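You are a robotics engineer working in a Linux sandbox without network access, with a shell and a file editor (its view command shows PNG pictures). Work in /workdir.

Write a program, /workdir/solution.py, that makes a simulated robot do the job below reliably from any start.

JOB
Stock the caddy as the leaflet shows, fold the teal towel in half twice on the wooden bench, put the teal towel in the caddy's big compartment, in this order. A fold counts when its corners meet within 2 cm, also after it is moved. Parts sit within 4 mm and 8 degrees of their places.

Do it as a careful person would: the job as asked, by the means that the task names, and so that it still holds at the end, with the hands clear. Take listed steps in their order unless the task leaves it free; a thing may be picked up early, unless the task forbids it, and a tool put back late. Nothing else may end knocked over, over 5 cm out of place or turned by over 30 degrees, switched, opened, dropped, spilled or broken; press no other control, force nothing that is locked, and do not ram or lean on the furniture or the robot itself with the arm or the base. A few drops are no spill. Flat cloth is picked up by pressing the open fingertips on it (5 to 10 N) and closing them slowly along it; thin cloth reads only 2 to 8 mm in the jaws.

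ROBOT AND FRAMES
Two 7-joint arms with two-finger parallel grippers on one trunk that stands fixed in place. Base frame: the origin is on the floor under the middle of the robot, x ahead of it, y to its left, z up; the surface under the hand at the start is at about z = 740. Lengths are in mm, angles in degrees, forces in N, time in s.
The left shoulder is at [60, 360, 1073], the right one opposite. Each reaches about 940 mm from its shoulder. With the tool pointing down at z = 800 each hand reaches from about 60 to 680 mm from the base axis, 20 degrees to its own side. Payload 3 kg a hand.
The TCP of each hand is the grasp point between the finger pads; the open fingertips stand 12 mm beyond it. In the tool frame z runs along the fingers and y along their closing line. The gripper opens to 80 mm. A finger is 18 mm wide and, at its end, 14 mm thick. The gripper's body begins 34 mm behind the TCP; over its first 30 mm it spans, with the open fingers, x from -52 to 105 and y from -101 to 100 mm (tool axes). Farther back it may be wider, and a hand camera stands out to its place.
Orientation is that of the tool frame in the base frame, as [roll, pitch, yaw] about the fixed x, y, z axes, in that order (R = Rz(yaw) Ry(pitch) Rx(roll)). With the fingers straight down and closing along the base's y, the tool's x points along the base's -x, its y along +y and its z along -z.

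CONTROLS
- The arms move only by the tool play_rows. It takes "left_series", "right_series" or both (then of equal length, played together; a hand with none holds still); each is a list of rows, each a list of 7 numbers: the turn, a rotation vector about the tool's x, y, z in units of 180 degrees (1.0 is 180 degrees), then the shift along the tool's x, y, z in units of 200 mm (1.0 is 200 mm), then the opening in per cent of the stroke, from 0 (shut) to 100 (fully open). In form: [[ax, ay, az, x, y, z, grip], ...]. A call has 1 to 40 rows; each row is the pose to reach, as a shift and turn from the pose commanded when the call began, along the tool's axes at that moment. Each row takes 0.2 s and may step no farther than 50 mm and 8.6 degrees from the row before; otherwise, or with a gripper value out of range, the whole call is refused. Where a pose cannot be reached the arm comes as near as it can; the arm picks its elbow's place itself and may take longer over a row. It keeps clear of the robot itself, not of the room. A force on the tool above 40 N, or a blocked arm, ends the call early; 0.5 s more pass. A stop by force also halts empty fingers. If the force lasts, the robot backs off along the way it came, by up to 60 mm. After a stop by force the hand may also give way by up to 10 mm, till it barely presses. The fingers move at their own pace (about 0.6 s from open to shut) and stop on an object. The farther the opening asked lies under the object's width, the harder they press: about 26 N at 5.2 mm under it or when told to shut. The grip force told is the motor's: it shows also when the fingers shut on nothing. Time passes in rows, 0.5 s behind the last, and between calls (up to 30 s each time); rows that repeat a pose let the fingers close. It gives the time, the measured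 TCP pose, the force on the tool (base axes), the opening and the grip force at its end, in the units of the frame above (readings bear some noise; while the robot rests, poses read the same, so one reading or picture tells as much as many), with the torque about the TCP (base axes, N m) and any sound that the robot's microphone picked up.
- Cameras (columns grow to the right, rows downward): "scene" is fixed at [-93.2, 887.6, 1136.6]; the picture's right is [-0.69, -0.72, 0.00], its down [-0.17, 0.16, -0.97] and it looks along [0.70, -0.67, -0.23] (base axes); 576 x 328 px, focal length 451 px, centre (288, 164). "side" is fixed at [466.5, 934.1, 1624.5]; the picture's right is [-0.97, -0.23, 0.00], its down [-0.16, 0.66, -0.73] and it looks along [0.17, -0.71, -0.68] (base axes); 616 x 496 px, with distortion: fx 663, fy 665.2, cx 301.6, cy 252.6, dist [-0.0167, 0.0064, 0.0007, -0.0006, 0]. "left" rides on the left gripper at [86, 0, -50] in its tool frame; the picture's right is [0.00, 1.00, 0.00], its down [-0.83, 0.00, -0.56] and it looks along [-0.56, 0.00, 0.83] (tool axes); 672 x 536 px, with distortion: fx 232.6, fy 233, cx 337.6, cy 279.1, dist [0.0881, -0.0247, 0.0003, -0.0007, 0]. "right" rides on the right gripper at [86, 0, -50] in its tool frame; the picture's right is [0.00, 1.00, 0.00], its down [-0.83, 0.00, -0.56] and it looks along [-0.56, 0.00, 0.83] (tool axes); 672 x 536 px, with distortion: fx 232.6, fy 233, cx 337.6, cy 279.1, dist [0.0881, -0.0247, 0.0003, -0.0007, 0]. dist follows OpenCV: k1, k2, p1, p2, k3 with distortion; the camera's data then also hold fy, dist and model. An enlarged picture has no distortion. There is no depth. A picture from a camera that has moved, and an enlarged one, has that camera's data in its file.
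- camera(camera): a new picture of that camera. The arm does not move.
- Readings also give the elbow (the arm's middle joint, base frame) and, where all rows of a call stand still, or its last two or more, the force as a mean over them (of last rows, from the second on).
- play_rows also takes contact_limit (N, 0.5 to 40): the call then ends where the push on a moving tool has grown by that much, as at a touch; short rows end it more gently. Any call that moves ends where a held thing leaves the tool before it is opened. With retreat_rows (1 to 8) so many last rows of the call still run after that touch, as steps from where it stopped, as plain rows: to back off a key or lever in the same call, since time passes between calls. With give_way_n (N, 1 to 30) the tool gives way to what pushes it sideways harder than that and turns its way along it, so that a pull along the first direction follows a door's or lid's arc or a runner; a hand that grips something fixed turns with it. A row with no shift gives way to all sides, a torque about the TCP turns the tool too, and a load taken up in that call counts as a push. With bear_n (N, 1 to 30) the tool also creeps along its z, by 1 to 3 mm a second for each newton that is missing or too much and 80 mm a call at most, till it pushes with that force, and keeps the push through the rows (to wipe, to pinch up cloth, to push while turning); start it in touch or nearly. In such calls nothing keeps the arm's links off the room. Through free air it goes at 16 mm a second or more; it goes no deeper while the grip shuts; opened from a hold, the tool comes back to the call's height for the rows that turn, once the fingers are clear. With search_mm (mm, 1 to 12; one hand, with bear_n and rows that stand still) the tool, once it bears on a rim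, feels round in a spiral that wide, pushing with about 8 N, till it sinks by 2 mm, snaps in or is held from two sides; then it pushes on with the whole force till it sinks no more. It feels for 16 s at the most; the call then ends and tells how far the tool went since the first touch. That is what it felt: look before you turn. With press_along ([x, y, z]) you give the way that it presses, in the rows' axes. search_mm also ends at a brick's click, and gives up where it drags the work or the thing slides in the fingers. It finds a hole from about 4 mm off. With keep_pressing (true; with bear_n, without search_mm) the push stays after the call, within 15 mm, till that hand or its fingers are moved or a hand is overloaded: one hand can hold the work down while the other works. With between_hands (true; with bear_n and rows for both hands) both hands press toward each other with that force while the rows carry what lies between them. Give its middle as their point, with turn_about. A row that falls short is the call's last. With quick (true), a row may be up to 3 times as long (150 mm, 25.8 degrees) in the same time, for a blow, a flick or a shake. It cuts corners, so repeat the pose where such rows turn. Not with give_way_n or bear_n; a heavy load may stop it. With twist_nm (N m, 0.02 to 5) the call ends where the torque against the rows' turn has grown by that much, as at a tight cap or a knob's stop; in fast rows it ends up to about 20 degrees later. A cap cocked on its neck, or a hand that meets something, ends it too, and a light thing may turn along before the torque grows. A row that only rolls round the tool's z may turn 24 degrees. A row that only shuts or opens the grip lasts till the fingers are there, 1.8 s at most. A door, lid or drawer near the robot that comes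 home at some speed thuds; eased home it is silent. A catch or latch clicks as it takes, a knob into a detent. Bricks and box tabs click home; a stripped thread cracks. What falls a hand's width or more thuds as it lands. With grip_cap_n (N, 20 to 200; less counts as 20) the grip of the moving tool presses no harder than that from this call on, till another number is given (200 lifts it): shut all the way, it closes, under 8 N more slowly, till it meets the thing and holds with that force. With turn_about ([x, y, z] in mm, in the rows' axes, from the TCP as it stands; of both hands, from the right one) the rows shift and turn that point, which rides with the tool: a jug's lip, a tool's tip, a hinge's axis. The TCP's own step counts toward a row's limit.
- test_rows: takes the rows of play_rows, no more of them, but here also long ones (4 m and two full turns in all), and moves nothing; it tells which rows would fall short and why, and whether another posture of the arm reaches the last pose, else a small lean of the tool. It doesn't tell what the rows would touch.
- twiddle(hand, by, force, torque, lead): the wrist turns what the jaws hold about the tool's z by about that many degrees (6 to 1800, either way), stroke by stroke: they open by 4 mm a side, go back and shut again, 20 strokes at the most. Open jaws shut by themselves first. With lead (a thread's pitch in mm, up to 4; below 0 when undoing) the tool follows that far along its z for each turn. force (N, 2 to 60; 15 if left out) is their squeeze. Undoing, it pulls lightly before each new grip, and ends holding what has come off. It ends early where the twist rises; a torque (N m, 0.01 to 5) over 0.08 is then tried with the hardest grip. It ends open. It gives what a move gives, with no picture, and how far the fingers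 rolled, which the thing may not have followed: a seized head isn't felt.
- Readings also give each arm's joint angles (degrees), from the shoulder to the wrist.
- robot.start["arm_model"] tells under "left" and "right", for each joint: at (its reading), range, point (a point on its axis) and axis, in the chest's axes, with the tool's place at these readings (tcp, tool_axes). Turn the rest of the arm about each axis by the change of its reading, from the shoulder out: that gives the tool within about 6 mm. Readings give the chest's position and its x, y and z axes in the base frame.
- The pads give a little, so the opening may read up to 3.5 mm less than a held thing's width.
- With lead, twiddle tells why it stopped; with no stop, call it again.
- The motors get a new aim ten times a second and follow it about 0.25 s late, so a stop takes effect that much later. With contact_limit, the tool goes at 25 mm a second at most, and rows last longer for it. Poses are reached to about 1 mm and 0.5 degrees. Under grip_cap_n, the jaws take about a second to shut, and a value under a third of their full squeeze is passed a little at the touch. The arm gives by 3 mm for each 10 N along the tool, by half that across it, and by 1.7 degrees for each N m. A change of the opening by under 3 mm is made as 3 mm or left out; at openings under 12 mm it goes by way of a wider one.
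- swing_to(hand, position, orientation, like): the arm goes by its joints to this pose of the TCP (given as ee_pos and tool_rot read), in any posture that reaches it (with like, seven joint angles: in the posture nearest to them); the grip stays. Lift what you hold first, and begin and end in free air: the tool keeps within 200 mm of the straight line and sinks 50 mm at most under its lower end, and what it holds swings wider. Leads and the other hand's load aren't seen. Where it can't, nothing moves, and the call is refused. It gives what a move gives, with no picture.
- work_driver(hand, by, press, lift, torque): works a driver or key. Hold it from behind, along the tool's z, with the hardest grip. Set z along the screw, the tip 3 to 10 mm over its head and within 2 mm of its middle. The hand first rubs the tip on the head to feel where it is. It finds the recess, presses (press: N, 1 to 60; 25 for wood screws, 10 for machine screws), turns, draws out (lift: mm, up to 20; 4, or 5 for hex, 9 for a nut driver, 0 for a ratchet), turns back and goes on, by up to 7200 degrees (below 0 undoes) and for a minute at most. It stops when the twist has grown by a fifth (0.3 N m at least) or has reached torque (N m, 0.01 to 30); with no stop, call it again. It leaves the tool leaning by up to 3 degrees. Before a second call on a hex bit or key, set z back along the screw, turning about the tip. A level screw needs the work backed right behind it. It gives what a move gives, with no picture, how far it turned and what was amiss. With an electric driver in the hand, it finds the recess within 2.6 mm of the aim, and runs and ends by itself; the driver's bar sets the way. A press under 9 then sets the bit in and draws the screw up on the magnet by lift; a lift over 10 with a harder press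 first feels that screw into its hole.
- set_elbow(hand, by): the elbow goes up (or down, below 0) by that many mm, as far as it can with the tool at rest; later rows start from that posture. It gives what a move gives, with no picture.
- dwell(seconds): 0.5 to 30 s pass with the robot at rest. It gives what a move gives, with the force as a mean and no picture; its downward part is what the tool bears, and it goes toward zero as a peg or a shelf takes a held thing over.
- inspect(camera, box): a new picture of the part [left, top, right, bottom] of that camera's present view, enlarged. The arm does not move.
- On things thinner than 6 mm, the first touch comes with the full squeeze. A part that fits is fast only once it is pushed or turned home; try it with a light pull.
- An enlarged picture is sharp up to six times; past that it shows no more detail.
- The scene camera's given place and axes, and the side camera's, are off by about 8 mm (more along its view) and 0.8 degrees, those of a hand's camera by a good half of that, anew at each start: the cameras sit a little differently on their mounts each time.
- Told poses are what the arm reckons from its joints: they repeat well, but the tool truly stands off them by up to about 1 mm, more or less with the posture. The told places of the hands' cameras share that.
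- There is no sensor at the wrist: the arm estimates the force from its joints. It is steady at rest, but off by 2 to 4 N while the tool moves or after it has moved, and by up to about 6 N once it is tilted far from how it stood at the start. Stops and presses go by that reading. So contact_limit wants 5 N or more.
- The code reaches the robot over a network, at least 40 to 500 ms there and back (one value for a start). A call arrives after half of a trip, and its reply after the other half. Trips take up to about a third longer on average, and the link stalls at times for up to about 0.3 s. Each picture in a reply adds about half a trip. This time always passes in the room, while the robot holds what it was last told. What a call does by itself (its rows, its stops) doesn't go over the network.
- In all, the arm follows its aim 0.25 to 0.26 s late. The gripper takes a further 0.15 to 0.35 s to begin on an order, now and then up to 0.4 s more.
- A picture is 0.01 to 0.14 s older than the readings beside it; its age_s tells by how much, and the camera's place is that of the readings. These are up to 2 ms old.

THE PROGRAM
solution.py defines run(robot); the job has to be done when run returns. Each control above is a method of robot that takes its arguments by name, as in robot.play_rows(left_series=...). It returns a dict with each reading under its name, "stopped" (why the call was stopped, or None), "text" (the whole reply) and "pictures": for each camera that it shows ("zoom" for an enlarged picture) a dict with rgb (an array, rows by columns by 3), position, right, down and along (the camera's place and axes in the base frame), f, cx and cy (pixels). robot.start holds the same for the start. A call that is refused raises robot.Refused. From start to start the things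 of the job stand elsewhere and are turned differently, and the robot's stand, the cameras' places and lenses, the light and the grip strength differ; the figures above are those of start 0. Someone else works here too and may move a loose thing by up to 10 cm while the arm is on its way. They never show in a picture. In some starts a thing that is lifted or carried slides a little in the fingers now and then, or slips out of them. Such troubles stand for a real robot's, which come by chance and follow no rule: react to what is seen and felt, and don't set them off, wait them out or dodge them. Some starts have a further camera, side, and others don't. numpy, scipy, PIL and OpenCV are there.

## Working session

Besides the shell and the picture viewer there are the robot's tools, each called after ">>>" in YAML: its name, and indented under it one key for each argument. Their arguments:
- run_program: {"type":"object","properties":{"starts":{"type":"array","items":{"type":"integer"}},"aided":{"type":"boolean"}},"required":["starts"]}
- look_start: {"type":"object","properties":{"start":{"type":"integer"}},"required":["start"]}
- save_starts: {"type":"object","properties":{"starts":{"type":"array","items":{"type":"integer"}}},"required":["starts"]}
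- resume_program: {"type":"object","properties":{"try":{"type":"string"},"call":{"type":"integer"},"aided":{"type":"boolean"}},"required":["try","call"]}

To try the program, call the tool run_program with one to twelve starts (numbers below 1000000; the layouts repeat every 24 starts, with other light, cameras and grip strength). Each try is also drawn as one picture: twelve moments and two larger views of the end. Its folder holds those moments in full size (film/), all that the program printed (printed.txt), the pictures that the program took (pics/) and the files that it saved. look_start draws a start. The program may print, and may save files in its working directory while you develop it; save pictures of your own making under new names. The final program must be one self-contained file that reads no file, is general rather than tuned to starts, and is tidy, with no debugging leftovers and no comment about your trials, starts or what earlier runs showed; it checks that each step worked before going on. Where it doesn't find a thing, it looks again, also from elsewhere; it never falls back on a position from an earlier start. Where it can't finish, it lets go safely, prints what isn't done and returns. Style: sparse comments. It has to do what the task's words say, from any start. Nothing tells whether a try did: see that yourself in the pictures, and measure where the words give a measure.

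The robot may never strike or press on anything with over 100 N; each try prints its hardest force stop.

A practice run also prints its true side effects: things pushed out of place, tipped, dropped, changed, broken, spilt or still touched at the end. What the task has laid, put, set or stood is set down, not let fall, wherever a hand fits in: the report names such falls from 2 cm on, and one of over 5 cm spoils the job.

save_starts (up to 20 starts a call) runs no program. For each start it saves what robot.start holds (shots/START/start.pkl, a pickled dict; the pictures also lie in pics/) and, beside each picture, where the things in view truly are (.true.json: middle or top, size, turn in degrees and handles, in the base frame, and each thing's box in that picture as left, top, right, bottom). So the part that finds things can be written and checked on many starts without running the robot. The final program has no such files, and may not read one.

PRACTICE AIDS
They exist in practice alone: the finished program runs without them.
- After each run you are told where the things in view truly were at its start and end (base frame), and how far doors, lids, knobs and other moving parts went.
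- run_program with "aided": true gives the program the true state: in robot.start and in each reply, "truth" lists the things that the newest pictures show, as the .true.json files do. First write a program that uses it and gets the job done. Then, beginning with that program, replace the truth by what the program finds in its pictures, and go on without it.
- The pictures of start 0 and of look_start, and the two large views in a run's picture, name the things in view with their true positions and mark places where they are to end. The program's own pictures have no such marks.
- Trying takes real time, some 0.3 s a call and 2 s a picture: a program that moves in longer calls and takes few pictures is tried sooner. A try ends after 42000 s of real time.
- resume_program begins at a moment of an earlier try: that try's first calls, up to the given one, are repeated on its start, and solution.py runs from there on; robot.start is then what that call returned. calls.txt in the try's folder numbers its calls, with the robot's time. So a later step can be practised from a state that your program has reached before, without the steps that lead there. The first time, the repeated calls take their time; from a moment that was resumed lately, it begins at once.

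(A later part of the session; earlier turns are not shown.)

```bash
cd /workdir && cat src/a_core.py src/b_hands.py
```

```text
"""Stock the caddy as its leaflet shows, fold the teal towel twice and put it into the caddy."""
from copy import copy
from dataclasses import dataclass
from itertools import zip_longest

import cv2
import numpy as np
from scipy import ndimage
from scipy.optimize import least_squares
from scipy.spatial.transform import Rotation

LEFT, RIGHT = "left", "right"
SHOULDER = {LEFT: np.array([60.0, 360.0, 1073.0]), RIGHT: np.array([60.0, -360.0, 1073.0])}
BENCH_Z = 740.0
CLEAR_Z = 960.0
OPEN = 80.0
UP = np.array([0.0, 0.0, 1.0])
CAMERA_AT = np.array([86.0, 0.0, -50.0])
CAMERA_LOOKS = np.array([-0.56, 0.0, 0.83])


class Failed(Exception):
    pass


def note(*words):
    pass


# ---------------------------------------------------------------- geometry

def unit(v):
    v = np.asarray(v, float)
    return v / max(np.linalg.norm(v), 1e-9)


def dist(a, b):
    return float(np.linalg.norm(np.asarray(a, float) - b))


def at(xy, z):
    return np.array([xy[0], xy[1], z], float)


def heading(v):
    return float(np.degrees(np.arctan2(v[1], v[0])))


def toward(angle):
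    return np.array([np.cos(np.radians(angle)), np.sin(np.radians(angle))])


def leftward(v):
    return np.array([-v[1], v[0]])


def wrap(angle):
    return (angle + 180.0) % 360.0 - 180.0


def about(axis, angle):
    return Rotation.from_euler(axis, angle, degrees=True).as_matrix()


def turn_between(a, b):
    return float(np.degrees(Rotation.from_matrix(a.T @ b).magnitude()))


def tool(yaw, tilt=0.0):
    """Fingers down, camera on the side away from `yaw`; a tilt swings the fingers toward `yaw`."""
    return about("z", yaw) @ about("y", -tilt) @ np.diag([-1.0, 1.0, -1.0])


# ---------------------------------------------------------------- pictures

class View:
    """A picture with its camera. `mount` corrects the camera's place and turn, in its own axes."""

    def __init__(self, picture, mount=None):
        self.rgb = np.ascontiguousarray(picture["rgb"][:, :, :3])
        self.told_at = np.array(picture["position"], float)
        axes = np.array([picture["right"], picture["down"], picture["along"]], float).T
        self.told_axes = Rotation.from_matrix(axes).as_matrix()
        self.f = np.array([picture["f"], picture.get("fy", picture["f"])], float)
        self.c = np.array([picture["cx"], picture["cy"]], float) - 0.5
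        self.lens = np.array(picture.get("dist", np.zeros(5)), float)
        self.clear = np.ones(self.rgb.shape[:2], np.uint8)
        self.remount(np.zeros(6) if mount is None else mount)

    def remount(self, mount):
        self.eye = self.told_at + self.told_axes @ mount[:3]
        self.axes = self.told_axes @ Rotation.from_rotvec(mount[3:], degrees=True).as_matrix()

    def seen_from(self, pose):
        """The same picture, with the camera's place told in the tool's axes."""
        view = copy(self)
        view.eye, view.axes = (self.eye - pose.p) @ pose.R, pose.R.T @ self.axes
        return view

    def project(self, points):
        q = (np.asarray(points, float) - self.eye) @ self.axes
        depth = np.maximum(q[..., 2], 1e-3)
        x, y = q[..., 0] / depth, q[..., 1] / depth
        r2 = np.minimum(x * x + y * y, 4.0)
        k1, k2, p1, p2, k3 = self.lens
        gain = 1 + r2 * (k1 + r2 * (k2 + r2 * k3))
        u = x * gain + 2 * p1 * x * y + p2 * (r2 + 2 * x * x)
        v = y * gain + p1 * (r2 + 2 * y * y) + 2 * p2 * x * y
        return np.stack([u, v], -1) * self.f + self.c

    def shows(self, points, margin=3):
        uv = self.project(points)
        ahead = (np.asarray(points) - self.eye) @ self.axes[:, 2] > 10
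        return ahead & ((uv > margin) & (uv < np.array(self.rgb.shape[1::-1]) - margin)).all(-1)

    def rays(self, pixels):
        pixels = np.asarray(pixels, float)
        k = np.array([[self.f[0], 0, self.c[0]], [0, self.f[1], self.c[1]], [0, 0, 1]])
        xy = cv2.undistortPoints(pixels.reshape(-1, 1, 2), k, self.lens).reshape(-1, 2)
        d = np.column_stack([xy, np.ones(len(xy))]) @ self.axes.T
        return (d / np.linalg.norm(d, axis=1, keepdims=True)).reshape(pixels.shape[:-1] + (3,))

    def on_level(self, pixels, z):
        d = self.rays(pixels)
        return self.eye + d * ((z - self.eye[2]) / np.minimum(d[..., 2], -1e-3))[..., None]

    def slopes(self, blur):
        soft = cv2.GaussianBlur(self.rgb.astype(np.float32), (0, 0), blur)
        return [cv2.Sobel(soft, cv2.CV_32F, k, 1 - k, scale=0.125) * self.clear[..., None] for k in (1, 0)]

    def cover(self, points):
        """Leaves the edges within these points' outline out of account."""
        cv2.fillConvexPoly(self.clear, cv2.convexHull(np.clip(self.project(points), -5000, 5000).astype(np.int32)), 0)

    def sample(self, image, points):
        uv = self.project(points).astype(np.float32)
        return cv2.remap(image, uv[..., 0], uv[..., 1], cv2.INTER_LINEAR, borderValue=0)


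class Plan:
    """A grid on the bench: rows run along x, columns along y."""

    def __init__(self, low, high, pitch=1.0):
        self.low, self.pitch = np.array(low, float), pitch
        self.xy = np.stack(np.meshgrid(np.arange(low[0], high[0], pitch), np.arange(low[1], high[1], pitch),
                                       indexing="ij"), -1)

    def draw(self, view, image, z):
        return view.sample(image, np.dstack([self.xy, np.full(self.xy.shape[:2], z)]))

    def outline(self, mask):
        contours, _ = cv2.findContours(mask.astype(np.uint8), cv2.RETR_EXTERNAL, cv2.CHAIN_APPROX_NONE)
        if not contours:
            return None
        line = max(contours, key=cv2.contourArea)[:, 0, ::-1] * self.pitch + self.low
        return line if cv2.contourArea(line.astype(np.float32), True) > 0 else line[::-1]


def tealness(rgb):
    """Above 0.5 where the picture shows the towel."""
    r, g, b = cv2.split(cv2.GaussianBlur(rgb.astype(np.float32), (0, 0), 0.7))
    green = (g - r) / (g + r + 12)
    blue = (b - g) / (b + g + 12)
    return np.clip(np.minimum(green / 0.24, np.minimum((0.17 - blue) / 0.12, (blue + 0.26) / 0.16)), 0, 1)


# ---------------------------------------------------------------- moving

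class To:
    """A waypoint; what is left out stays as it was. The grip is the opening in mm."""

    def __init__(self, p=None, R=None, grip=None):
        self.p, self.R, self.grip = None if p is None else np.array(p, float), R, grip

    def after(self, last):
        return To(*(old if new is None else new for new, old in
                    ((self.p, last.p), (self.R, last.R), (self.grip, last.grip))))


TOOL = To(np.zeros(3), np.eye(3))


def between(a, b, share):
    turn = Rotation.from_matrix(a.R.T @ b.R).as_rotvec() * share
    return To(a.p + (b.p - a.p) * share, a.R @ Rotation.from_rotvec(turn).as_matrix(), b.grip)


def wrist(hand, p, R):
    """Where the wrist stands when it is as near to the shoulder as this pose allows."""
    axis = R[:, 2]
    flange = p - 207 * axis
    back = SHOULDER[hand] - flange
    return flange + 88 * unit(back - axis * (back @ axis))


def slack(hand, p, R):
    """How much farther the arm could stretch."""
    return 712 - dist(wrist(hand, np.asarray(p, float), R), SHOULDER[hand])


def posture(hand, p, R):
    """The easiest posture of the arm at a pose: its room to the joints' ends and to full stretch, and its wrist's place."""
    roll = np.repeat(np.arange(-208, 119, 2.0), 2)
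    out = -np.column_stack(toward(roll if hand == LEFT else -roll)) @ R[:, :2].T
    joint = p - 207 * R[:, 2] - 88 * out
    span = np.linalg.norm(joint - SHOULDER[hand], axis=1)
    line = (joint - SHOULDER[hand]) / span[:, None]
    a, b = line @ R[:, 2], (line * out).sum(1)
    with np.errstate(invalid="ignore"):
        cone = np.arccos((392.8 ** 2 + span ** 2 - 326.6 ** 2) / (2 * 392.8 * span)) + 0.2116
        bend = np.arctan2(b, a) + np.resize([1, -1], len(roll)) * np.arccos(np.cos(cone) / np.hypot(a, b))
        forearm = np.outer(np.cos(bend), R[:, 2]) + np.sin(bend)[:, None] * out
        hinge = np.cross(line, forearm) / np.sin(cone)[:, None]
        twist = np.degrees(np.arccos((hinge * np.cross(out, R[:, 2])).sum(1).clip(-1, 1)))
        swing = np.degrees(np.arccos(((hinge * np.cross(UP, line)).sum(1) / np.hypot(*line.T[:2])).clip(-1, 1)))
    room = np.minimum.reduce([160 - twist, wrap(np.degrees(bend)) + 20, roll + 205, 115 - roll, 60 - swing, 716 - span])
    ease = np.nan_to_num(np.minimum(0.6 * room, 14) - swing / 15 - twist / 120, nan=-99)
    return ease.max(), joint[ease.argmax()]


def leaning(hand, p, R, most=30):
    """R, leant away from the shoulder as far as it takes to reach p."""
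    out = heading(p[:2] - SHOULDER[hand][:2])
    for lean in range(0, most + 1, 3):
        leant = about("z", out) @ about("y", -lean) @ about("z", -out) @ R
        if slack(hand, p, leant) > 8:
            break
    return leant


def bearing(hand, p):
    return heading(p[:2] - SHOULDER[hand][:2])


def yaw_and_tilt(hand, p, R):
    """The angles of `tool` for this pose, the yaw taken within the turn that the wrist has."""
    middle = bearing(hand, p) + (-45 if hand == LEFT else 45)
    yaw = middle + wrap(heading(R[:, 1]) - 90 - middle)
    return np.array([yaw, np.degrees(np.arctan2(R[:2, 2] @ toward(yaw), -R[2, 2]))])


def route(hand, start, end, height):
    """Waypoints that go up to a clear height, over (drawn in where the arm would be too short) and down.

    The hand turns while it leans least, which keeps the wrist from folding over."""
    a, b = (at(w.p, max(w.p[2], height)) for w in (start, end))
    first, last = (yaw_and_tilt(hand, w.p, w.R) for w in (start, end))
    spare = min(slack(hand, a, start.R), slack(hand, b, end.R))
    path = [To(a, start.R)] * int(a[2] > start.p[2] + 1)
    count = int(max(dist(a, b) / 120, np.abs(last - first).max() / 22)) + 1
    for share in np.arange(1, count) / count:
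        yawed = share ** 0.5 if abs(last[1]) > abs(first[1]) else 1 - (1 - share) ** 0.5
        p, R = a + (b - a) * share, tool(*first + (last - first) * (yawed, share))
        while slack(hand, p, R) < min(spare + 120 * min(share, 1 - share), 40):
            p = p - at(toward(bearing(hand, p)), 0) * 4
        path.append(To(p, R))
    return path + [To(b, end.R, end.grip)] + [end] * int(b[2] > end.p[2] + 1)


def viewpoint(hand, target, far, turn=0.0, tilt=-10.0, lowest=CLEAR_Z):
    """A pose whose camera looks at the target, more aslant where the arm is too short."""
    for lean in np.arange(tilt, 40, 5):
        R = tool(bearing(hand, target) + turn, lean)
        p = target - R @ (far * CAMERA_LOOKS + CAMERA_AT)
        p = p + R @ CAMERA_LOOKS * min(0, (lowest - p[2]) / (R[2] @ CAMERA_LOOKS))
        if slack(hand, p, R) > 25:
            break
    return To(p, R)


class Hands:
    def __init__(self, robot):
        self.robot = robot
        self.read = robot.start if "t" in robot.start else robot.dwell(seconds=0.5)
        self.grip = {h: min(self.width(h), OPEN) if self.width(h) > 12 else 0.0 for h in SHOULDER}
        self.sunk = {h: np.zeros(3) for h in SHOULDER}
        self.mount = {h: np.zeros(6) for h in SHOULDER}

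    def p(self, hand):
        return np.array(self.read[hand + "_ee_pos"], float)

    def R(self, hand):
        return about("xyz", self.read[hand + "_tool_rot"])

    def width(self, hand):
        return float(self.read[hand + "_width"])

    def now(self, hand):
        return To(self.p(hand) + self.sunk[hand], self.R(hand), self.grip[hand])

    def look(self, hand):
        return View(self.robot.camera(camera=hand)["pictures"][hand], self.mount[hand])

    def steps(self, paths, step, turn):
        last = {h: self.now(h) for h in paths}
        steps = {h: [] for h in paths}
        for k in range(max(map(len, paths.values()))):
            aim = {h: (path[k] if k < len(path) else To()).after(last[h]) for h, path in paths.items()}
            n = max(max(dist(aim[h].p, last[h].p) / step, turn_between(aim[h].R, last[h].R) / turn) for h in paths)
            n = max(int(np.ceil(n)), 1)
            for h in paths:
                steps[h] += [between(last[h], aim[h], i / n) for i in range(1, n + 1)]
            last = aim
        return steps

    def rows(self, hand, steps):
        now = self.now(hand)
        return [[float(v) for v in (*Rotation.from_matrix(now.R.T @ s.R).as_rotvec() / np.pi,
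                                    *now.R.T @ (s.p - now.p) / 200, s.grip * 100 / OPEN)] for s in steps]

    def move(self, paths, step=42.0, turn=7.5, **options):
        """Plays the hands' waypoints side by side; returns why the move was stopped, or None."""
        steps = self.steps(paths, step, turn)
        total = len(next(iter(steps.values())))
        for first in range(0, total, 38):
            part = {h: s[first:first + 38] for h, s in steps.items()}
            series = {h + "_series": self.rows(h, s) for h, s in part.items()}
            self.read = self.robot.play_rows(**series, **options)
            for h, s in part.items():
                self.grip[h] = s[-1].grip
                way = self.R(h) @ options.get("press_along", UP)
                self.sunk[h] = way * 0.33 * options.get("bear_n", 0)
            if self.read["stopped"]:
                note("stopped", self.read["stopped"])
                return self.read["stopped"]
        for h, s in steps.items():
            if not options and dist(self.p(h), s[-1].p) > 8:
                note("short", h, s[-1].p, self.p(h), self.read[h + "_joint angles"])
                return "out of reach"
        return None

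    def can(self, hand, path):
        last, steps = self.now(hand), []
        for waypoint in path:
            last = waypoint.after(last)
            steps.append(last)
        reply = self.robot.test_rows(**{hand + "_series": self.rows(hand, steps)})["text"]
        if "every row" not in reply: note("test", reply[:120])
        return "every row is in reach" in reply

    def go(self, hand, *path, **options):
        return self.move({hand: list(path)}, **options)

    def travel(self, hand, end, height=CLEAR_Z):
        stop = self.go(hand, *route(hand, self.now(hand), end, height))
        if stop:
            raise Failed(f"the {hand} hand could not go on ({stop})")

    def rise(self, hand, z, **options):
        if self.p(hand)[2] < z:
            return self.go(hand, To(at(self.p(hand), z)), **options)

    def set_grip(self, hand, grip):
        self.go(hand, *[To(grip=grip)] * 3)
        return self.width(hand)

    def swing(self, hand, pose, like):
        """Goes by the joints, through free air, into the posture nearest to `like`."""
        angles = Rotation.from_matrix(pose.R).as_euler("xyz", degrees=True)
        self.read = self.robot.swing_to(hand=hand, position=pose.p.tolist(), orientation=angles.tolist(), like=like)
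        self.sunk[hand] = np.zeros(3)
        note("swing", hand, self.read[hand + "_joint angles"], self.read["stopped"])
```

```bash
cd /workdir && cat src/g_towel.py
```

```text
# ---------------------------------------------------------------- spreading the towel

FINGERTIP = 12.0
OVERHANG = 20.0
FRONT, SIDEWAYS = 180.0, -90.0


def survey(hands, room):
    """The towel's outline, from above."""
    plan = Plan(room.corner - 80, room.corner + (560, 600))
    for offset, tilt in (((180, 180), -10), ((150, 330), 0), ((230, 100), 10)):
        hands.travel(RIGHT, To(at(room.corner + offset, 1026), tool(0, tilt), OPEN), 860)
        towel = towel_outline(hands.look(RIGHT), plan)
        if towel is not None:
            return towel
    raise Failed("the towel is not to be seen")


def lane(room):
    """The y of the spread towel's middle: clear of the bench's right edge and, as far as may be, of the caddy."""
    walls = np.vstack(room.caddy.walls())
    limit = walls[walls[:, 0] < room.corner[0] + 200, 1].min(initial=np.inf)
    return float(np.clip(limit - SIDE / 2 - 38, room.corner[1] + 150, max(room.corner[1] + 180, -410)))


def on_cloth(view, pose, opening, towel):
    """Whether the towel still lies round both fingertips."""
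    teal = tealness(view.rgb)
    tip, ahead, aside = pose.p + FINGERTIP * pose.R[:, 2], unit(pose.R[:, 0] * (1, 1, 0)), pose.R[:, 1]
    offsets = [(-12, -12), (-12, 0), (-12, 12), (-12, 24), (0, 18), (0, 28), (12, 18), (12, 28), (24, 18)]
    for side in (1, -1):
        spots = [at(tip + side * max(opening / 2 + across, 0) * aside + along * ahead, BENCH_Z + 3) for across, along in offsets]
        spots = [spot for spot in spots if towel.depth(spot) > 4]
        if len(spots) < 3 or (view.sample(teal, np.array([spots])) > 0.3).mean() < 0.7:
            return False
    return True


def drag(hands, room, towel, track, opening=76.0):
    """Presses both fingertips on the towel and slides them along a track of (xy, heading across the tips).

    Returns where the spot that was pressed lies now."""
    def poses(flip, tilt):
        turns = [tool(angle + flip, tilt) for _, angle in track]
        return [To(at(xy, BENCH_Z + 2 + abs(tilt) / 7) - FINGERTIP * R[:, 2], R) for (xy, _), R in zip(track, turns)]

    def worth(flip, tilt):
        yaws = [yaw_and_tilt(RIGHT, w.p, w.R)[0] for w in poses(flip, tilt)]
        if np.abs(np.diff(yaws) - np.diff([angle for _, angle in track])).max() > 90:
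            return -99
        return min(10, *[merit(RIGHT, w.p, w.R, opening, cloud) for w in poses(flip, tilt)]) - abs(tilt) / 8 - abs(yaws[0]) / 90

    cloud = room.cloud()
    ways = sorted([(worth(flip, tilt), flip, tilt) for flip in (0, 180) for tilt in (0, 12, -12, 24, -24)], reverse=True)
    for score, flip, tilt in ways[:4]:
        first, *rest = poses(flip, tilt)
        above = To(first.p + 90 * UP, first.R, opening)
        if score > -4 and hands.can(RIGHT, route(RIGHT, hands.now(RIGHT), above, CLEAR_Z) + [first] + rest):
            break
    else:
        note("NO DRAG", ways[:3])
        return track[0][0]
    hands.travel(RIGHT, above)
    hands.go(RIGHT, To(first.p + 6 * UP), step=22)
    press = dict(bear_n=7, press_along=[float(v) for v in -first.R[2]])
    hands.go(RIGHT, To(), To(), To(), **press)
    now = hands.now(RIGHT)
    pressed = on_cloth(hands.look(RIGHT), now, opening, towel)
    note("drag", score, yaw_and_tilt(RIGHT, first.p, first.R), [np.r_[xy - room.corner, a] for xy, a in (track[0], track[-1])], "z", now.p[2], pressed)
    if pressed:
        hands.go(RIGHT, *[To(at(w.p, now.p[2]), w.R) for w in rest], step=18, turn=6, **press)
    hands.rise(RIGHT, 830)
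    return track[-1 if pressed else 0][0]


@dataclass
class Hold:
    """Where to press the towel; the rest of it lies toward `trail` and reaches so far."""
    spot: np.ndarray
    trail: float
    reach: float
    opening: float = 76.0

    def firm(self, towel, room):
        tips = [self.spot + side * (self.opening / 2 + 5) * toward(self.trail + 90) for side in (1, -1)]
        return all(towel.depth(tip) > 9 and (tip > room.corner + 12).all() for tip in tips)

    def creases(self, towel, within):
        return int((np.linalg.norm(towel.creases - self.spot, axis=1) < within).sum())

    def edge(self):
        return min((SIDEWAYS, FRONT), key=lambda edge: abs(wrap(edge - self.trail)))


def comb(hands, room, towel, hold, edge):
    """Turns the towel, slides it till all but the pressed spot hangs over an edge of the bench, and draws it back."""
    turn, radius = wrap(edge - hold.trail), np.clip(dist(hold.spot, towel.middle), 50, 105)
    way = int(edge == SIDEWAYS)
    line = np.array([min(room.corner[0] + 205, 750), lane(room)])

    def inside(far):
        return np.where(np.arange(2) == way, room.corner + far, line), hold.trail + turn

    start = hold.spot + radius * toward(hold.trail)
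    end = inside(np.clip((start - room.corner)[way] - 60, 30, 105))[0]
    shares = np.linspace(0, 1, 2 + int(abs(turn) / 30))
    track = [(start + (end - start) * k - radius * toward(hold.trail + turn * k), hold.trail + turn * k) for k in shares]
    back = min(hold.reach + 14, 305 if way else 815 - room.corner[0])
    return drag(hands, room, towel, track + [inside(29), inside(29), inside(back)], hold.opening)


def holds_on(towel):
    """Holds at the outline's corners and along it, each with the doubt that it is at the cloth's own hem."""
    for corner in towel.corners():
        for inset, opening in ((58, 66), (56, 50), (52, 34), (46, 20)):
            doubt = max(1.5 - corner["score"], 0) * 8 + (66 - opening) / 3
            yield doubt, Hold(corner["tip"] + inset * corner["inward"], heading(corner["inward"]), 412 - inset, opening)
    for index in range(0, len(towel.points), 10):
        middle, way, bend = fit_line(towel.run(index, -50, 50))
        yield min(bend * 3, 20) + min(fit_line(towel.run(index, -130, 130))[2], 20), Hold(
            middle + 42 * leftward(way), heading(leftward(way)), SIDE - 20)


def comb_flaws(hands, room, towel, square, last):
    """Combs the towel from its smoothest corner or edge, though not from where it was held last."""
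    flaws = np.vstack([square.bare, towel.creases, towel.middle]).mean(0) - towel.middle

    def cost(doubt, hold):
        lee = unit(flaws) @ toward(hold.trail) * (towel.area > 0.45 * SPREAD ** 2)
        again = sum(dist(hold.spot, spot) < 50 for spot in last)
        return doubt + hold.creases(towel, 30 + hold.opening / 2.5) * 0.7 + wrap(hold.edge() - hold.trail) ** 2 / 500 - 12 * lee + 45 * again

    holds = [(cost(doubt, hold), hold) for doubt, hold in holds_on(towel) if hold.firm(towel, room)]
    score, hold = min(holds, key=lambda h: h[0], default=(0, Hold(towel.middle, SIDEWAYS, 200, 40)))
    note("hold", score, hold.reach, hold.opening)
    return comb(hands, room, towel, hold, hold.edge())


def comb_square(hands, room, towel, square, last):
    """Combs the towel from a far edge over the front of the bench, so that it ends square to it."""
    holds = [Hold(square.toward(side, SIDE / 2 - 45), square.yaw + side + 180, SIDE - 42) for side in (0, 90, -90)]
    holds = [hold for hold in holds if hold.firm(towel, room) and hold.creases(towel, 130) < 25]
    if not holds:
        return comb_flaws(hands, room, towel, square, last)
    hold = min(holds, key=lambda h: abs(wrap(FRONT - h.trail)) + 3 * h.creases(towel, 130) + 60 * sum(dist(h.spot, s) < 50 for s in last))
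    return comb(hands, room, towel, hold, FRONT)


def spread(hands, room):
    """Lays the towel flat with its near hem a little over the bench's edge; returns that hem's corners, by hand."""
    last, clean = [], False
    for _ in range(18):
        towel = survey(hands, room)
        square = Square(towel, room.corner)
        corners = {hand: square.toward(angle, SPREAD / 2 ** 0.5) for hand, angle in ((LEFT, 135), (RIGHT, -135))}
        over = room.corner[0] - np.array([corners[LEFT][0], corners[RIGHT][0]])
        clean = clean or all(towel.depth(c + 16 * unit(square.middle - c)) > 0 for c in corners.values()) and over.max() < 15
        note("towel", square.middle - room.corner, square.yaw, "area", towel.area / SPREAD ** 2 * 100, "filled", square.filled * 100, "creases", len(towel.creases), over, clean)
        if square.filled < 0.86 or towel.area < 0.6 * SPREAD ** 2:
            last, clean = [comb_flaws(hands, room, towel, square, last)], False
        elif (not clean or square.filled < 0.95 or len(towel.creases) > 40 or abs(square.yaw) > 6
              or abs(square.middle[1] - lane(room)) > 30 or over.min() < -60):
            last, clean = [comb_square(hands, room, towel, square, last)], False
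        elif np.abs(over - OVERHANG).max() > 6:
            spot, way = square.toward(180, 50), over.mean() - OVERHANG
            drag(hands, room, towel, [(spot, 0), (spot + (way + 2 * np.sign(way), 0), -square.yaw)])
        else:
            return corners
    raise Failed("the towel does not lie flat")


# ---------------------------------------------------------------- folding

HEM_HOLD = {LEFT: tool(90, -30), RIGHT: tool(-90, -20)}
HEM_POSTURE = {LEFT: [110, 57, -58, 105, 100, 20, 70], RIGHT: [-8, -6, -15, 152, 76, 30, -6]}
PARKED_POSTURE = {LEFT: [30, -5, 0, 130, 0, 50, 30], RIGHT: [-30, -5, 0, 130, 0, 50, -30]}
CORNER_INSET, SCOOP, SCOOP_Z = 22.0, 42.0, 744.0


def holding_hem(hold, xy, z, lean, way=0.0, grip=None, back=0.0):
    """The pose with the fingertips at a point, closing across a hem and leaning toward the cloth, which lies toward `way`."""
    R = about("z", way) @ about("y", -lean) @ hold
    return To(at(xy, z) - (FINGERTIP + 9 * abs(hold[2, 0]) + back) * R[:, 2], R, grip)


def scoop(hands, holds, spots, way):
    """Closes the fingers on both faces of a hem that stands over the bench's edge; returns the widths held."""
    def poses(grip, back, up=0):
        return {h: [holding_hem(holds[h], spots[h], SCOOP_Z + up, SCOOP, way, grip, back)] for h in spots}

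    hands.move(poses(70, 40, 15))
    hands.move(poses(70, 0), step=12)
    hands.move({h: path * 3 for h, path in poses(0, 0).items()})
    note("held", [hands.width(h) for h in spots], *[hands.read[h + "_ft_force"] for h in spots])
    return [hands.width(h) for h in spots]


def abreast(spots, z, lean, grip=None, back=0.0):
    return {h: holding_hem(HEM_HOLD[h], spots[h], z, lean, 0, grip, back) for h in SHOULDER}


def together(hands, *ways, **options):
    return hands.move({h: [way[h] for way in ways] for h in SHOULDER}, **options)


def lower_hem(hands, room, middle):
    """Where the corners of the trailing hem lie on the bench, by hand; None if they are not seen."""
    plan = Plan((room.corner[0] - 50, middle - 220), (room.corner[0] + 125, middle + 220))
    corners = {}
    for hand, side in ((LEFT, 1), (RIGHT, -1)):
        part = towel_outline(hands.look(hand), plan)
        if part is None:
            return None
        guess = part.points[(part.points @ (-1, side)).argmax()]
        corner = part.corner_near(guess, 15)
        corners[hand] = guess if corner is None else corner
    note("hem", [c - room.corner for c in corners.values()])
    return corners if abs(dist(*corners.values()) - SIDE) < 16 else None


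def fold_once(hands, room, corners):
    """Takes the near hem by both corners, trails the towel onto the bench and lays the hem back on the other."""
    edge = room.corner[0]
    spots = {h: np.array([edge + 1, corners[h][1] - side * (CORNER_INSET + 1.5)]) for h, side in ((LEFT, 1), (RIGHT, -1))}
    depth = {h: spots[h][0] - corners[h][0] for h in SHOULDER}
    middle, half = (spots[LEFT][1] + spots[RIGHT][1]) / 2, SIDE / 2 - CORNER_INSET

    def both(x, z, lean):
        way = abreast({LEFT: (edge + x, middle + half), RIGHT: (edge + x, middle - half)}, z, lean)
        return way if slack(LEFT, way[LEFT].p, way[LEFT].R) > 5 else both(x - 3, z, lean)

    ready = abreast(spots, 880, 35, 70, 60)
    for hand in (RIGHT, LEFT):
        hands.swing(hand, ready[hand], HEM_POSTURE[hand])
    scoop(hands, HEM_HOLD, spots, 0)
    together(hands, both(0, 790, 36), both(0, 900, 28), both(0, 1025, 22), both(-35, 1025, 22), both(-35, 1002, 22), step=30)
    hands.look(RIGHT)
    together(hands, both(50, 1000, 28), step=20)
    hands.look(RIGHT)
    together(hands, both(168, 880, 42), step=20)
    hands.look(RIGHT)
    together(hands, both(145, 850, 30), step=20)
    note(hands.read["left_joint angles"], hands.read["right_joint angles"])
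    hem = lower_hem(hands, room, middle)
    if hem is None:
        hem = {LEFT: np.array([edge + 15, middle + SIDE / 2]), RIGHT: np.array([edge + 15, middle - SIDE / 2])}
    along = unit(hem[LEFT] - hem[RIGHT])
    inward = -leftward(along)
    ends = {h: (hem[LEFT] + hem[RIGHT]) / 2 + side * half * along + (depth[h] + 3) * inward for h, side in ((LEFT, 1), (RIGHT, -1))}

    def short_of(far, z, lean, grip=None):
        return abreast({h: ends[h] + far * inward for h in ends}, z, lean, grip)

    together(hands, short_of(55, 815, 24), short_of(16, 780, 20), short_of(0, 756, 20), step=15)
    hands.look(LEFT)
    together(hands, *[short_of(0, 756, 20, 50)] * 3)
    together(hands, short_of(-6, 790, 20), short_of(-30, 900, 25), step=20)
    hands.go(LEFT, To(hands.p(LEFT) + (-70, 60, 110)))
    hands.swing(LEFT, PARKED[LEFT], PARKED_POSTURE[LEFT])


def line_up(hands, room, anchor, place):
    """Slides the folded towel square to the bench, with a point of its box at a place; returns the box."""
    size = None
    for _ in range(4):
        towel = survey(hands, room)
        box = Box(towel)
        size = box.size if size is None else size
        way = place(size) - box.point(*anchor)
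        note("box", box.middle - room.corner, box.yaw, box.size, box.filled * 100, "way", way)
        if abs(box.yaw) < 2.5 and abs(way @ anchor) < 4 and dist(way, 0) < 15:
            return box, size
        spot = box.point(*anchor) - about("z", box.yaw)[:2, :2] @ (size * anchor / 2)
        angle = box.yaw + 90 * (size[0] > size[1] + 50)
        drag(hands, room, towel, [(spot, angle), (place(size) - size * anchor / 2 + unit(way), angle - box.yaw)])
    raise Failed("the folded towel does not slide into place")


def fold_again(hands, room):
    """Lets the strip's right end stand over the bench's edge and carries it over to the left end."""
    hold, over = tool(-90), OVERHANG + 4
    box, size = line_up(hands, room, (0, 1), lambda size: room.corner + (115, size[1] - over))
    left_end = box.point(-0.12, 1)
    start = np.array([box.point(-0.12, -1)[0], room.corner[1] + 2])
    depth = start[1] - (left_end[1] - size[1])
    end = left_end - (depth + 7) * toward(box.yaw + 90)
    hands.go(RIGHT, holding_hem(hold, start, 840, 35, 90, 70, 60))
    scoop(hands, {RIGHT: hold}, {RIGHT: start}, 90)

    def arc_at(share, z, lean):
        return holding_hem(hold, start + (end - start) * share, z, lean, 90)

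    hands.go(RIGHT, arc_at(0.03, 775, 38), arc_at(0.2, 830, 25), arc_at(0.5, 855, 0), arc_at(0.72, 835, -15), step=20)
    hands.go(RIGHT, arc_at(0.92, 790, -18), arc_at(1, 757, -18), step=15)
    hands.look(RIGHT)
    hands.set_grip(RIGHT, 56)
    hands.go(RIGHT, To(hands.p(RIGHT) + (0, 10, 50)), step=15)
    hands.rise(RIGHT, 950)


# ---------------------------------------------------------------- putting the towel away

PACKET_HOLDS = [(LEFT, tool(-90, tilt), [75, 40, -17, 100, -45, 18, 10]) for tilt in (0, 20, 35)]
PACKET_HOLDS += [(RIGHT, tool(-90, tilt), HEM_POSTURE[RIGHT]) for tilt in (0, -20, -35)]
PACKET_OPENING = 36.0


def stowings(hand, hold, room):
    """Ways to lay the hanging towel into the big compartment, with their merits, the best first."""
    middle, cloud, found = room.caddy.point(-35, -28, FLOOR_Z), room.cloud(), []
    for way in room.caddy.yaw + np.add.outer((0, 90, 180, 270), (0, 12, -12)).ravel():
        for lean in (8, 20, 32):
            for z in (768, 783, 798, 813):
                path = [holding_hem(hold, middle[:2] + far * toward(way), height, tilt, way)
                        for far, height, tilt in ((35, 895, lean + 8), (5, (860 + z) / 2, lean + 4), (-55 + (z - 768) / 3, z, lean))]
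                score = min(10, *[merit(hand, w.p, w.R, PACKET_OPENING, cloud) for w in path])
                found += [(score - (z - 768) / 8 - abs(lean - 20) / 12 - abs(wrap(4 * (way - room.caddy.yaw))) / 32, path)] * int(score > 1)
                if score > 8 or score < -50:
                    break
    return sorted(found, key=lambda f: -f[0])


def put_away(hands, room):
    """Takes the folded towel by its open near edge and lays it into the big compartment."""
    over = OVERHANG + 4
    box, size = line_up(hands, room, (1, 0), lambda size: np.array([room.corner[0] + size[0] - over, lane(room) + 45]))
    spot = np.array([room.corner[0] + 1, box.point(-1, 0.1)[1]])
    options = []
    for hand, hold, like in PACKET_HOLDS:
        taking = holding_hem(hold, spot, SCOOP_Z, SCOOP)
        ease, ways = posture(hand, taking.p, taking.R)[0], stowings(hand, hold, room)
        note("option", hand, hold[2, 0], ease, [w[0] for w in ways[:4]])
        if ease > 1 and ways:
            options.append((ways[0][0] + min(ease, 8) / 4 - 2 * abs(hold[2, 0]), hand, hold, like, ways))
    for _, hand, hold, like, ways in sorted(options, key=lambda o: -o[0]):
        make_way(hands, hand)
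        hands.swing(hand, holding_hem(hold, spot, 880, 35, 0, 70, 60), like)
        taking, lifted = holding_hem(hold, spot, SCOOP_Z, SCOOP), holding_hem(hold, spot + (25, 0), 900, 15)
        for score, path in ways[:8]:
            carrying = route(hand, lifted, path[0], 1055)
            if hands.can(hand, [taking, lifted] + carrying + path):
                break
        else:
            hands.swing(hand, PARKED[hand], PARKED_POSTURE[hand])
            continue
        note("stow", hand, hold[2, 0], score, path[-1].p, heading(path[0].p - path[-1].p))
        scoop(hands, {hand: hold}, {hand: spot}, 0)
        hands.go(hand, holding_hem(hold, spot + (5, 0), 800, 32), lifted, step=25)
        hands.look(hand)
        hands.go(hand, *carrying, step=25, turn=5)
        hands.look(hand)
        hands.go(hand, *path[1:], step=12)
        hands.look(hand)
        hands.set_grip(hand, PACKET_OPENING)
        hands.go(hand, To(hands.p(hand) - 30 * hands.R(hand)[:, 2]), step=10)
        hands.rise(hand, 980)
        return hand
    raise Failed("no way to lay the towel into the caddy")
```

```bash
cd /workdir && cat src/c_outline.py src/e_room.py tprobe.py dev.py
```

```text
# ---------------------------------------------------------------- the towel's outline

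SIDE, SPREAD = 291.5, 295.0


def resample(line, step=2.0):
    closed = np.vstack([line, line[:1]])
    closed = ndimage.gaussian_filter1d(closed[:-1].astype(float), 1.5, axis=0, mode="wrap")
    closed = np.vstack([closed, closed[:1]])
    s = np.r_[0, np.cumsum(np.linalg.norm(np.diff(closed, axis=0), axis=1))]
    t = np.arange(0, s[-1], step)
    return np.column_stack([np.interp(t, s, closed[:, 0]), np.interp(t, s, closed[:, 1])])


def fit_line(points):
    middle = points.mean(0)
    way = np.linalg.svd(points - middle, full_matrices=False)[2][0]
    way = way if way @ (points[-1] - points[0]) > 0 else -way
    return middle, way, float(np.abs((points - middle) @ leftward(way)).max())


def crossing(p, u, q, v):
    return p + u * ((q - p) @ leftward(v)) / (u @ leftward(v))


class Outline:
    """The towel's outline on the bench, counterclockwise, a point every 2 mm."""

    def __init__(self, line):
        self.points = resample(line)
        self.area = float(cv2.contourArea(self.points.astype(np.float32)))
        m = cv2.moments(self.points.astype(np.float32))
        self.middle = np.array([m["m10"], m["m01"]]) / max(m["m00"], 1e-6)

    def run(self, index, start, end):
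        """The points from `start` to `end` mm along the outline, counted from a point."""
        steps = np.arange(start // 2, end // 2, 1 if end > start else -1).astype(int)
        return self.points[(index + steps) % len(self.points)]

    def depth(self, p):
        return cv2.pointPolygonTest(self.points.astype(np.float32), (float(p[0]), float(p[1])), True)

    def straight(self, index, side):
        """How far an edge runs on from a corner without a kink."""
        length = 40
        while length < 320:
            if fit_line(self.run(index, side * 6, side * (length + 10)))[2] > 3 + 0.035 * length:
                break
            if fit_line(self.run(index, side * (length - 30), side * (length + 10)))[2] > 3.5:
                break
            length += 6
        return length

    def corners(self):
        """Sharp corners between straight edges, the likeliest true corner first."""
        p = self.points
        ahead, behind = np.roll(p, -9, 0) - p, p - np.roll(p, 9, 0)
        bend = np.degrees(np.arctan2(behind[:, 0] * ahead[:, 1] - behind[:, 1] * ahead[:, 0], (ahead * behind).sum(1)))
        found = []
        for i in np.flatnonzero((bend > 50) & (bend == ndimage.maximum_filter1d(bend, 17, mode="wrap"))):
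            (pa, ua, ra), (pb, ub, rb) = fit_line(self.run(i, 6, 36)), fit_line(self.run(i, -6, -36))
            angle = np.degrees(np.arccos(np.clip(ua @ ub, -1, 1)))
            if not 35 < angle < 135:
                continue
            tip = crossing(pa, ua, pb, ub)
            edges = {side: self.straight(i, side) for side in (1, -1)}
            doubt = abs(angle - 85) / 15 + dist(tip, p[i]) / 3 + (ra + rb) / 2
            score = (min(max(edges.values()), 120) + min(min(edges.values()), 120)) / 50 - doubt
            found.append(dict(index=i, tip=tip, inward=unit(ua + ub), angle=angle, edges=edges, score=score))
        return sorted(found, key=lambda c: -c["score"])

    def corner_near(self, xy, within=25):
        tips = [c["tip"] for c in self.corners() if dist(c["tip"], xy) < within]
        return min(tips, key=lambda tip: dist(tip, xy), default=None)


class Square:
    """The spread towel's shape, laid on as much of an outline as it fits."""

    def __init__(self, outline, bench):
        points = outline.points[(outline.points > bench + 6).all(1)]

        def gaps(x):
            return np.abs((points - x[:2]) @ about("z", x[2])[:2, :2]).max(1) - SPREAD / 2

        def guesses(angle):
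            axes = about("z", angle)[:2, :2]
            middles = np.array([(points @ axes).min(0) + SPREAD / 2, (points @ axes).max(0) - SPREAD / 2])
            return [np.r_[axes @ (u, v), angle] for u in middles[:, 0] for v in middles[:, 1]]

        def support(x):
            gap = gaps(x)
            return np.exp(-(gap / 4) ** 2).sum() - (gap > 8).sum()

        x = max((x for angle in range(-45, 45) for x in guesses(angle)), key=support)
        x = least_squares(gaps, x, loss="cauchy", f_scale=2).x
        self.middle, self.yaw = x[:2], x[2]
        grid = np.mgrid[-1:1:29j, -1:1:29j].reshape(2, -1).T * (SPREAD / 2 - 5) @ about("z", self.yaw)[:2, :2].T + self.middle
        grid = grid[(grid > bench + 6).all(1)]
        self.bare = grid[[outline.depth(p) < 0 for p in grid]]
        self.filled = 1 - len(self.bare) / max(len(grid), 1)

    def toward(self, angle, far):
        return self.middle + far * toward(self.yaw + angle)


class Box:
    """The rectangle round a folded towel; its size counts along the axes nearest to x and y."""

    def __init__(self, outline):
        self.yaw = wrap(4 * cv2.minAreaRect(outline.points.astype(np.float32))[2]) / 4
        axes = about("z", self.yaw)[:2, :2]
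        low, high = np.percentile(outline.points @ axes, (3, 97), axis=0)
        self.middle, self.size = axes @ (low + high) / 2, high - low
        self.filled = outline.area / self.size.prod()

    def point(self, ahead, left):
        return self.middle + about("z", self.yaw)[:2, :2] @ (self.size * (ahead, left) / 2)


def towel_outline(view, plan):
    mask = plan.draw(view, tealness(view.rgb), BENCH_Z + 2) > 0.4
    line = plan.outline(cv2.morphologyEx(mask.astype(np.uint8), cv2.MORPH_OPEN, np.ones((3, 3), np.uint8)))
    if line is None or cv2.contourArea(line.astype(np.float32)) < 4000:
        return None
    outline = Outline(line)
    inner = ndimage.binary_erosion(ndimage.binary_closing(mask, iterations=4), iterations=7).astype(np.float32)
    light = np.log(plan.draw(view, view.rgb[..., :2].sum(2, np.float32), BENCH_Z + 2) + 10) * inner
    fine, broad = (cv2.GaussianBlur(light, (0, 0), r) / (cv2.GaussianBlur(inner, (0, 0), r) + 1e-6) for r in (3, 11))
    outline.creases = plan.xy[::10, ::10][((np.abs(fine - broad) > 0.04) & (inner > 0))[::10, ::10]]
    return outline


# ---------------------------------------------------------------- room for the hand

# middle and half size of the boxes that make up the hand, in the tool's axes
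HAND_BOXES = np.array([(0, 0, -73, 25, 101, 37), (-40, 0, -66, 12, 18, 19), (91, 0, -66, 18, 18, 18),
                       (50, 0, -85, 30, 8, 16), (0, 0, -200, 44, 44, 90), (0, 65, -130, 35, 30, 20)], float)
FINGER_BOXES = np.array([(0, 7, 3, 9, 7, 9), (0, 10, -12, 10, 8, 6), (0, 14, -27, 12, 9, 9)], float)
CUBE = np.array([(x, y, z) for x in (-1, 1) for y in (-1, 1) for z in (-1, 1)])
AMPLE = 14.0


def finger_boxes(opening):
    finger = FINGER_BOXES + (0, opening / 2, 0, 0, 0, 0)
    return np.vstack([finger, finger * (1, -1, 1, 1, 1, 1)])


def clearance(hand, p, R, joint, opening, cloud):
    """How near the hand, and the forearm that ends at `joint`, come to these points or to the bench."""
    boxes = np.vstack([HAND_BOXES, finger_boxes(opening)])
    beyond = np.abs(((cloud - p) @ R)[:, None] - boxes[:, :3]) - boxes[:, 3:]
    hand_gap = (np.linalg.norm(np.maximum(beyond, 0), axis=2) + np.minimum(beyond.max(2), 0)).min()
    bench_gap = (p[2] + HAND_BOXES[:, :3] @ R[2] - HAND_BOXES[:, 3:] @ np.abs(R[2])).min() - FLOOR_Z - 3
    arm = unit(SHOULDER[hand] - joint)
    nearest = joint + np.outer(np.clip((cloud - joint) @ arm, 0, 400), arm)
    return min(hand_gap, bench_gap, np.linalg.norm(cloud - nearest, axis=1).min() - 65, joint[2] - 65 - FLOOR_Z)


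def backing(R):
    """A hand that comes from the side backs off before it rises."""
    return -32 * R[:, 2] * (R[2, 2] > -0.55)


def merit(hand, p, R, opening, cloud):
    """The lesser of room and ease, up to what is ample; below 0 where the pose won't do."""
    ease, joint = posture(hand, p, R)
    if ease < -3:
        return -99.0
    shifts = [share * backing(R) for share in (0, 0.5, 1)] if backing(R).any() else [0]
    return min(ease, AMPLE - 2, *[clearance(hand, p + s, R, joint + s, opening, cloud) for s in shifts]) + ease / 7


def poses_at(hand, point, tilt, opening, cloud, offset=np.zeros(3)):
    """The hand's poses with this tilt that bring `offset` (tool's axes) to a point, with their merits, the best first."""
    near = cloud[np.linalg.norm(cloud - point, axis=1) < np.where(cloud[:, 2] > 800, 450, 240)]
    near = near if len(near) else cloud
    yaws = bearing(hand, point) + np.arange(-207, 118, 9) * (1 if hand == LEFT else -1)
    poses = [To(point - R @ offset, R) for R in (tool(yaw, tilt) for yaw in yaws)]
    rated = [(merit(hand, pose.p, pose.R, opening, near), pose) for pose in poses if slack(hand, pose.p, pose.R) > -15]
    return sorted([r for r in rated if r[0] > -2], key=lambda r: -r[0])


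class Room:
    """What is known to stand on the bench."""

    def __init__(self, corner, caddy):
        self.corner, self.caddy, self.parts = corner, caddy, {}
        self.leaflet = np.array([at(caddy.xy + (205 + 0.58 * z, y), BENCH_Z + z)
                                 for z in range(0, 270, 24) for y in range(-216, 217, 24)])
        self.plan = Plan(corner + 5, (caddy.xy[0] + 260, corner[1] + 1235), 3.0)
        self.stocked = []

    def seated(self, colour):
        return Part(colour, at(self.caddy.socket(colour), FLOOR_Z))

    def cloud(self, without=None):
        sockets = [arc(self.caddy.socket(c), SOCKETS[c][4])[::3] for c in SOCKETS]
        parts = [self.seated(c) if c in self.stocked else self.parts[c] for c in {*self.parts, *self.stocked} - {without}]
        return np.vstack([self.leaflet, *self.caddy.walls(), *sockets, *[part.cloud() for part in parts]])
def setup(robot):
    robot = Spy(robot); h = Hands(robot)
    if "grey caddy" not in robot.truth or "wooden bench" not in robot.truth: robot.camera(camera="scene")
    t = robot.truth["grey caddy"]; b = robot.truth["wooden bench"]["top"]
    room = Room(np.array([b[0] - 410., b[1] - 620.]), Caddy(t["centre"], t["yaw"])); room.stocked = list(KINDS)
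    k = min(MOUNTS, key=lambda k: abs(k - round(t["yaw"]) * 1000 - t["centre"][0]))
    if abs(k - round(t["yaw"]) * 1000 - t["centre"][0]) < 60:
        h.mount = {RIGHT: np.array(MOUNTS[k][1], float), LEFT: np.array(MOUNTS[k][2], float)}
    else: note("NO MOUNTS")
    Spy.origin = np.r_[room.corner, 0]
    return h, room
def true_corners(h):
    return np.array(h.robot.truth["teal towel"]["own_corners"])
def gaps(h):
    cs = true_corners(h)
    note("GAPS", sorted(round(dist(cs[i], cs[j])) for i in range(4) for j in range(i)))


# ---------------------------------------------------------------- DEV ONLY
import time as _time
_LOG = open("log.txt", "w")
def _fmt(w):
    if isinstance(w, (np.ndarray, list, tuple)):
        try:
            a = np.array(w, float)
            return str(np.round(a, 1 if np.abs(a).max() < 100 else 0).tolist()).replace(".0,", ",").replace(".0]", "]").replace(" ", "")
        except Exception:
            return str(w)
    return "%.1f" % w if isinstance(w, (float, np.floating)) else str(w)
class Spy:
    me = None; origin = np.zeros(3)
    def __init__(s, robot):
        s._r = robot; s.start = robot.start; s.Refused = robot.Refused; s.n = 0; s.t = robot.start.get("t", 0)
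        s.truth = {t["name"]: t for t in robot.start.get("truth", [])}; Spy.me = s
    def __getattr__(s, k):
        f = getattr(s._r, k)
        def call(**kw):
            r = f(**kw); s.n += 1; s.t = r.get("t", s.t)
            if k in ("camera", "inspect"):
                for t in r.get("truth", []):
                    s.truth[t["name"]] = t
                    if t["name"] == "teal towel" and DEV_TOWEL:
                        note("  TRUTH", kw["camera"], np.array(t["own_corners"]) - Spy.origin, "top", t["top_z"], "open", str(t["lies_open"]))
            return r
        return call
DEV_TOWEL = True
def note(*words):
    s = Spy.me
    print("%3d %5.1f" % (s.n, s.t) if s else "", *map(_fmt, words), file=_LOG, flush=True)

def dump(**kw):
    import pickle
    s = Spy.me; t = s.truth.get(kw["held"].colour + " " + kw["held"].kind.name); c = {"brush": 77, "bottle": 61, "jar": 24}[kw["held"].kind.name]; note("  TRUE tilt", t["tilt"], "err prior", (kw["held"].point(c) - t["centre"]) @ kw["now"].R, "fit", (kw["fine"].point(c) - t["centre"]) @ kw["now"].R, np.degrees(np.arccos(kw["fine"].axis[2])))
    out = {k: ([vars(x) for x in v] if isinstance(v, list) else {a: b for a, b in vars(v).items() if a != "kind"} if hasattr(v, "__dict__") else v) for k, v in kw.items()}
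    pickle.dump((out, t), open("jaws%03d.pkl" % s.n, "wb"))
```

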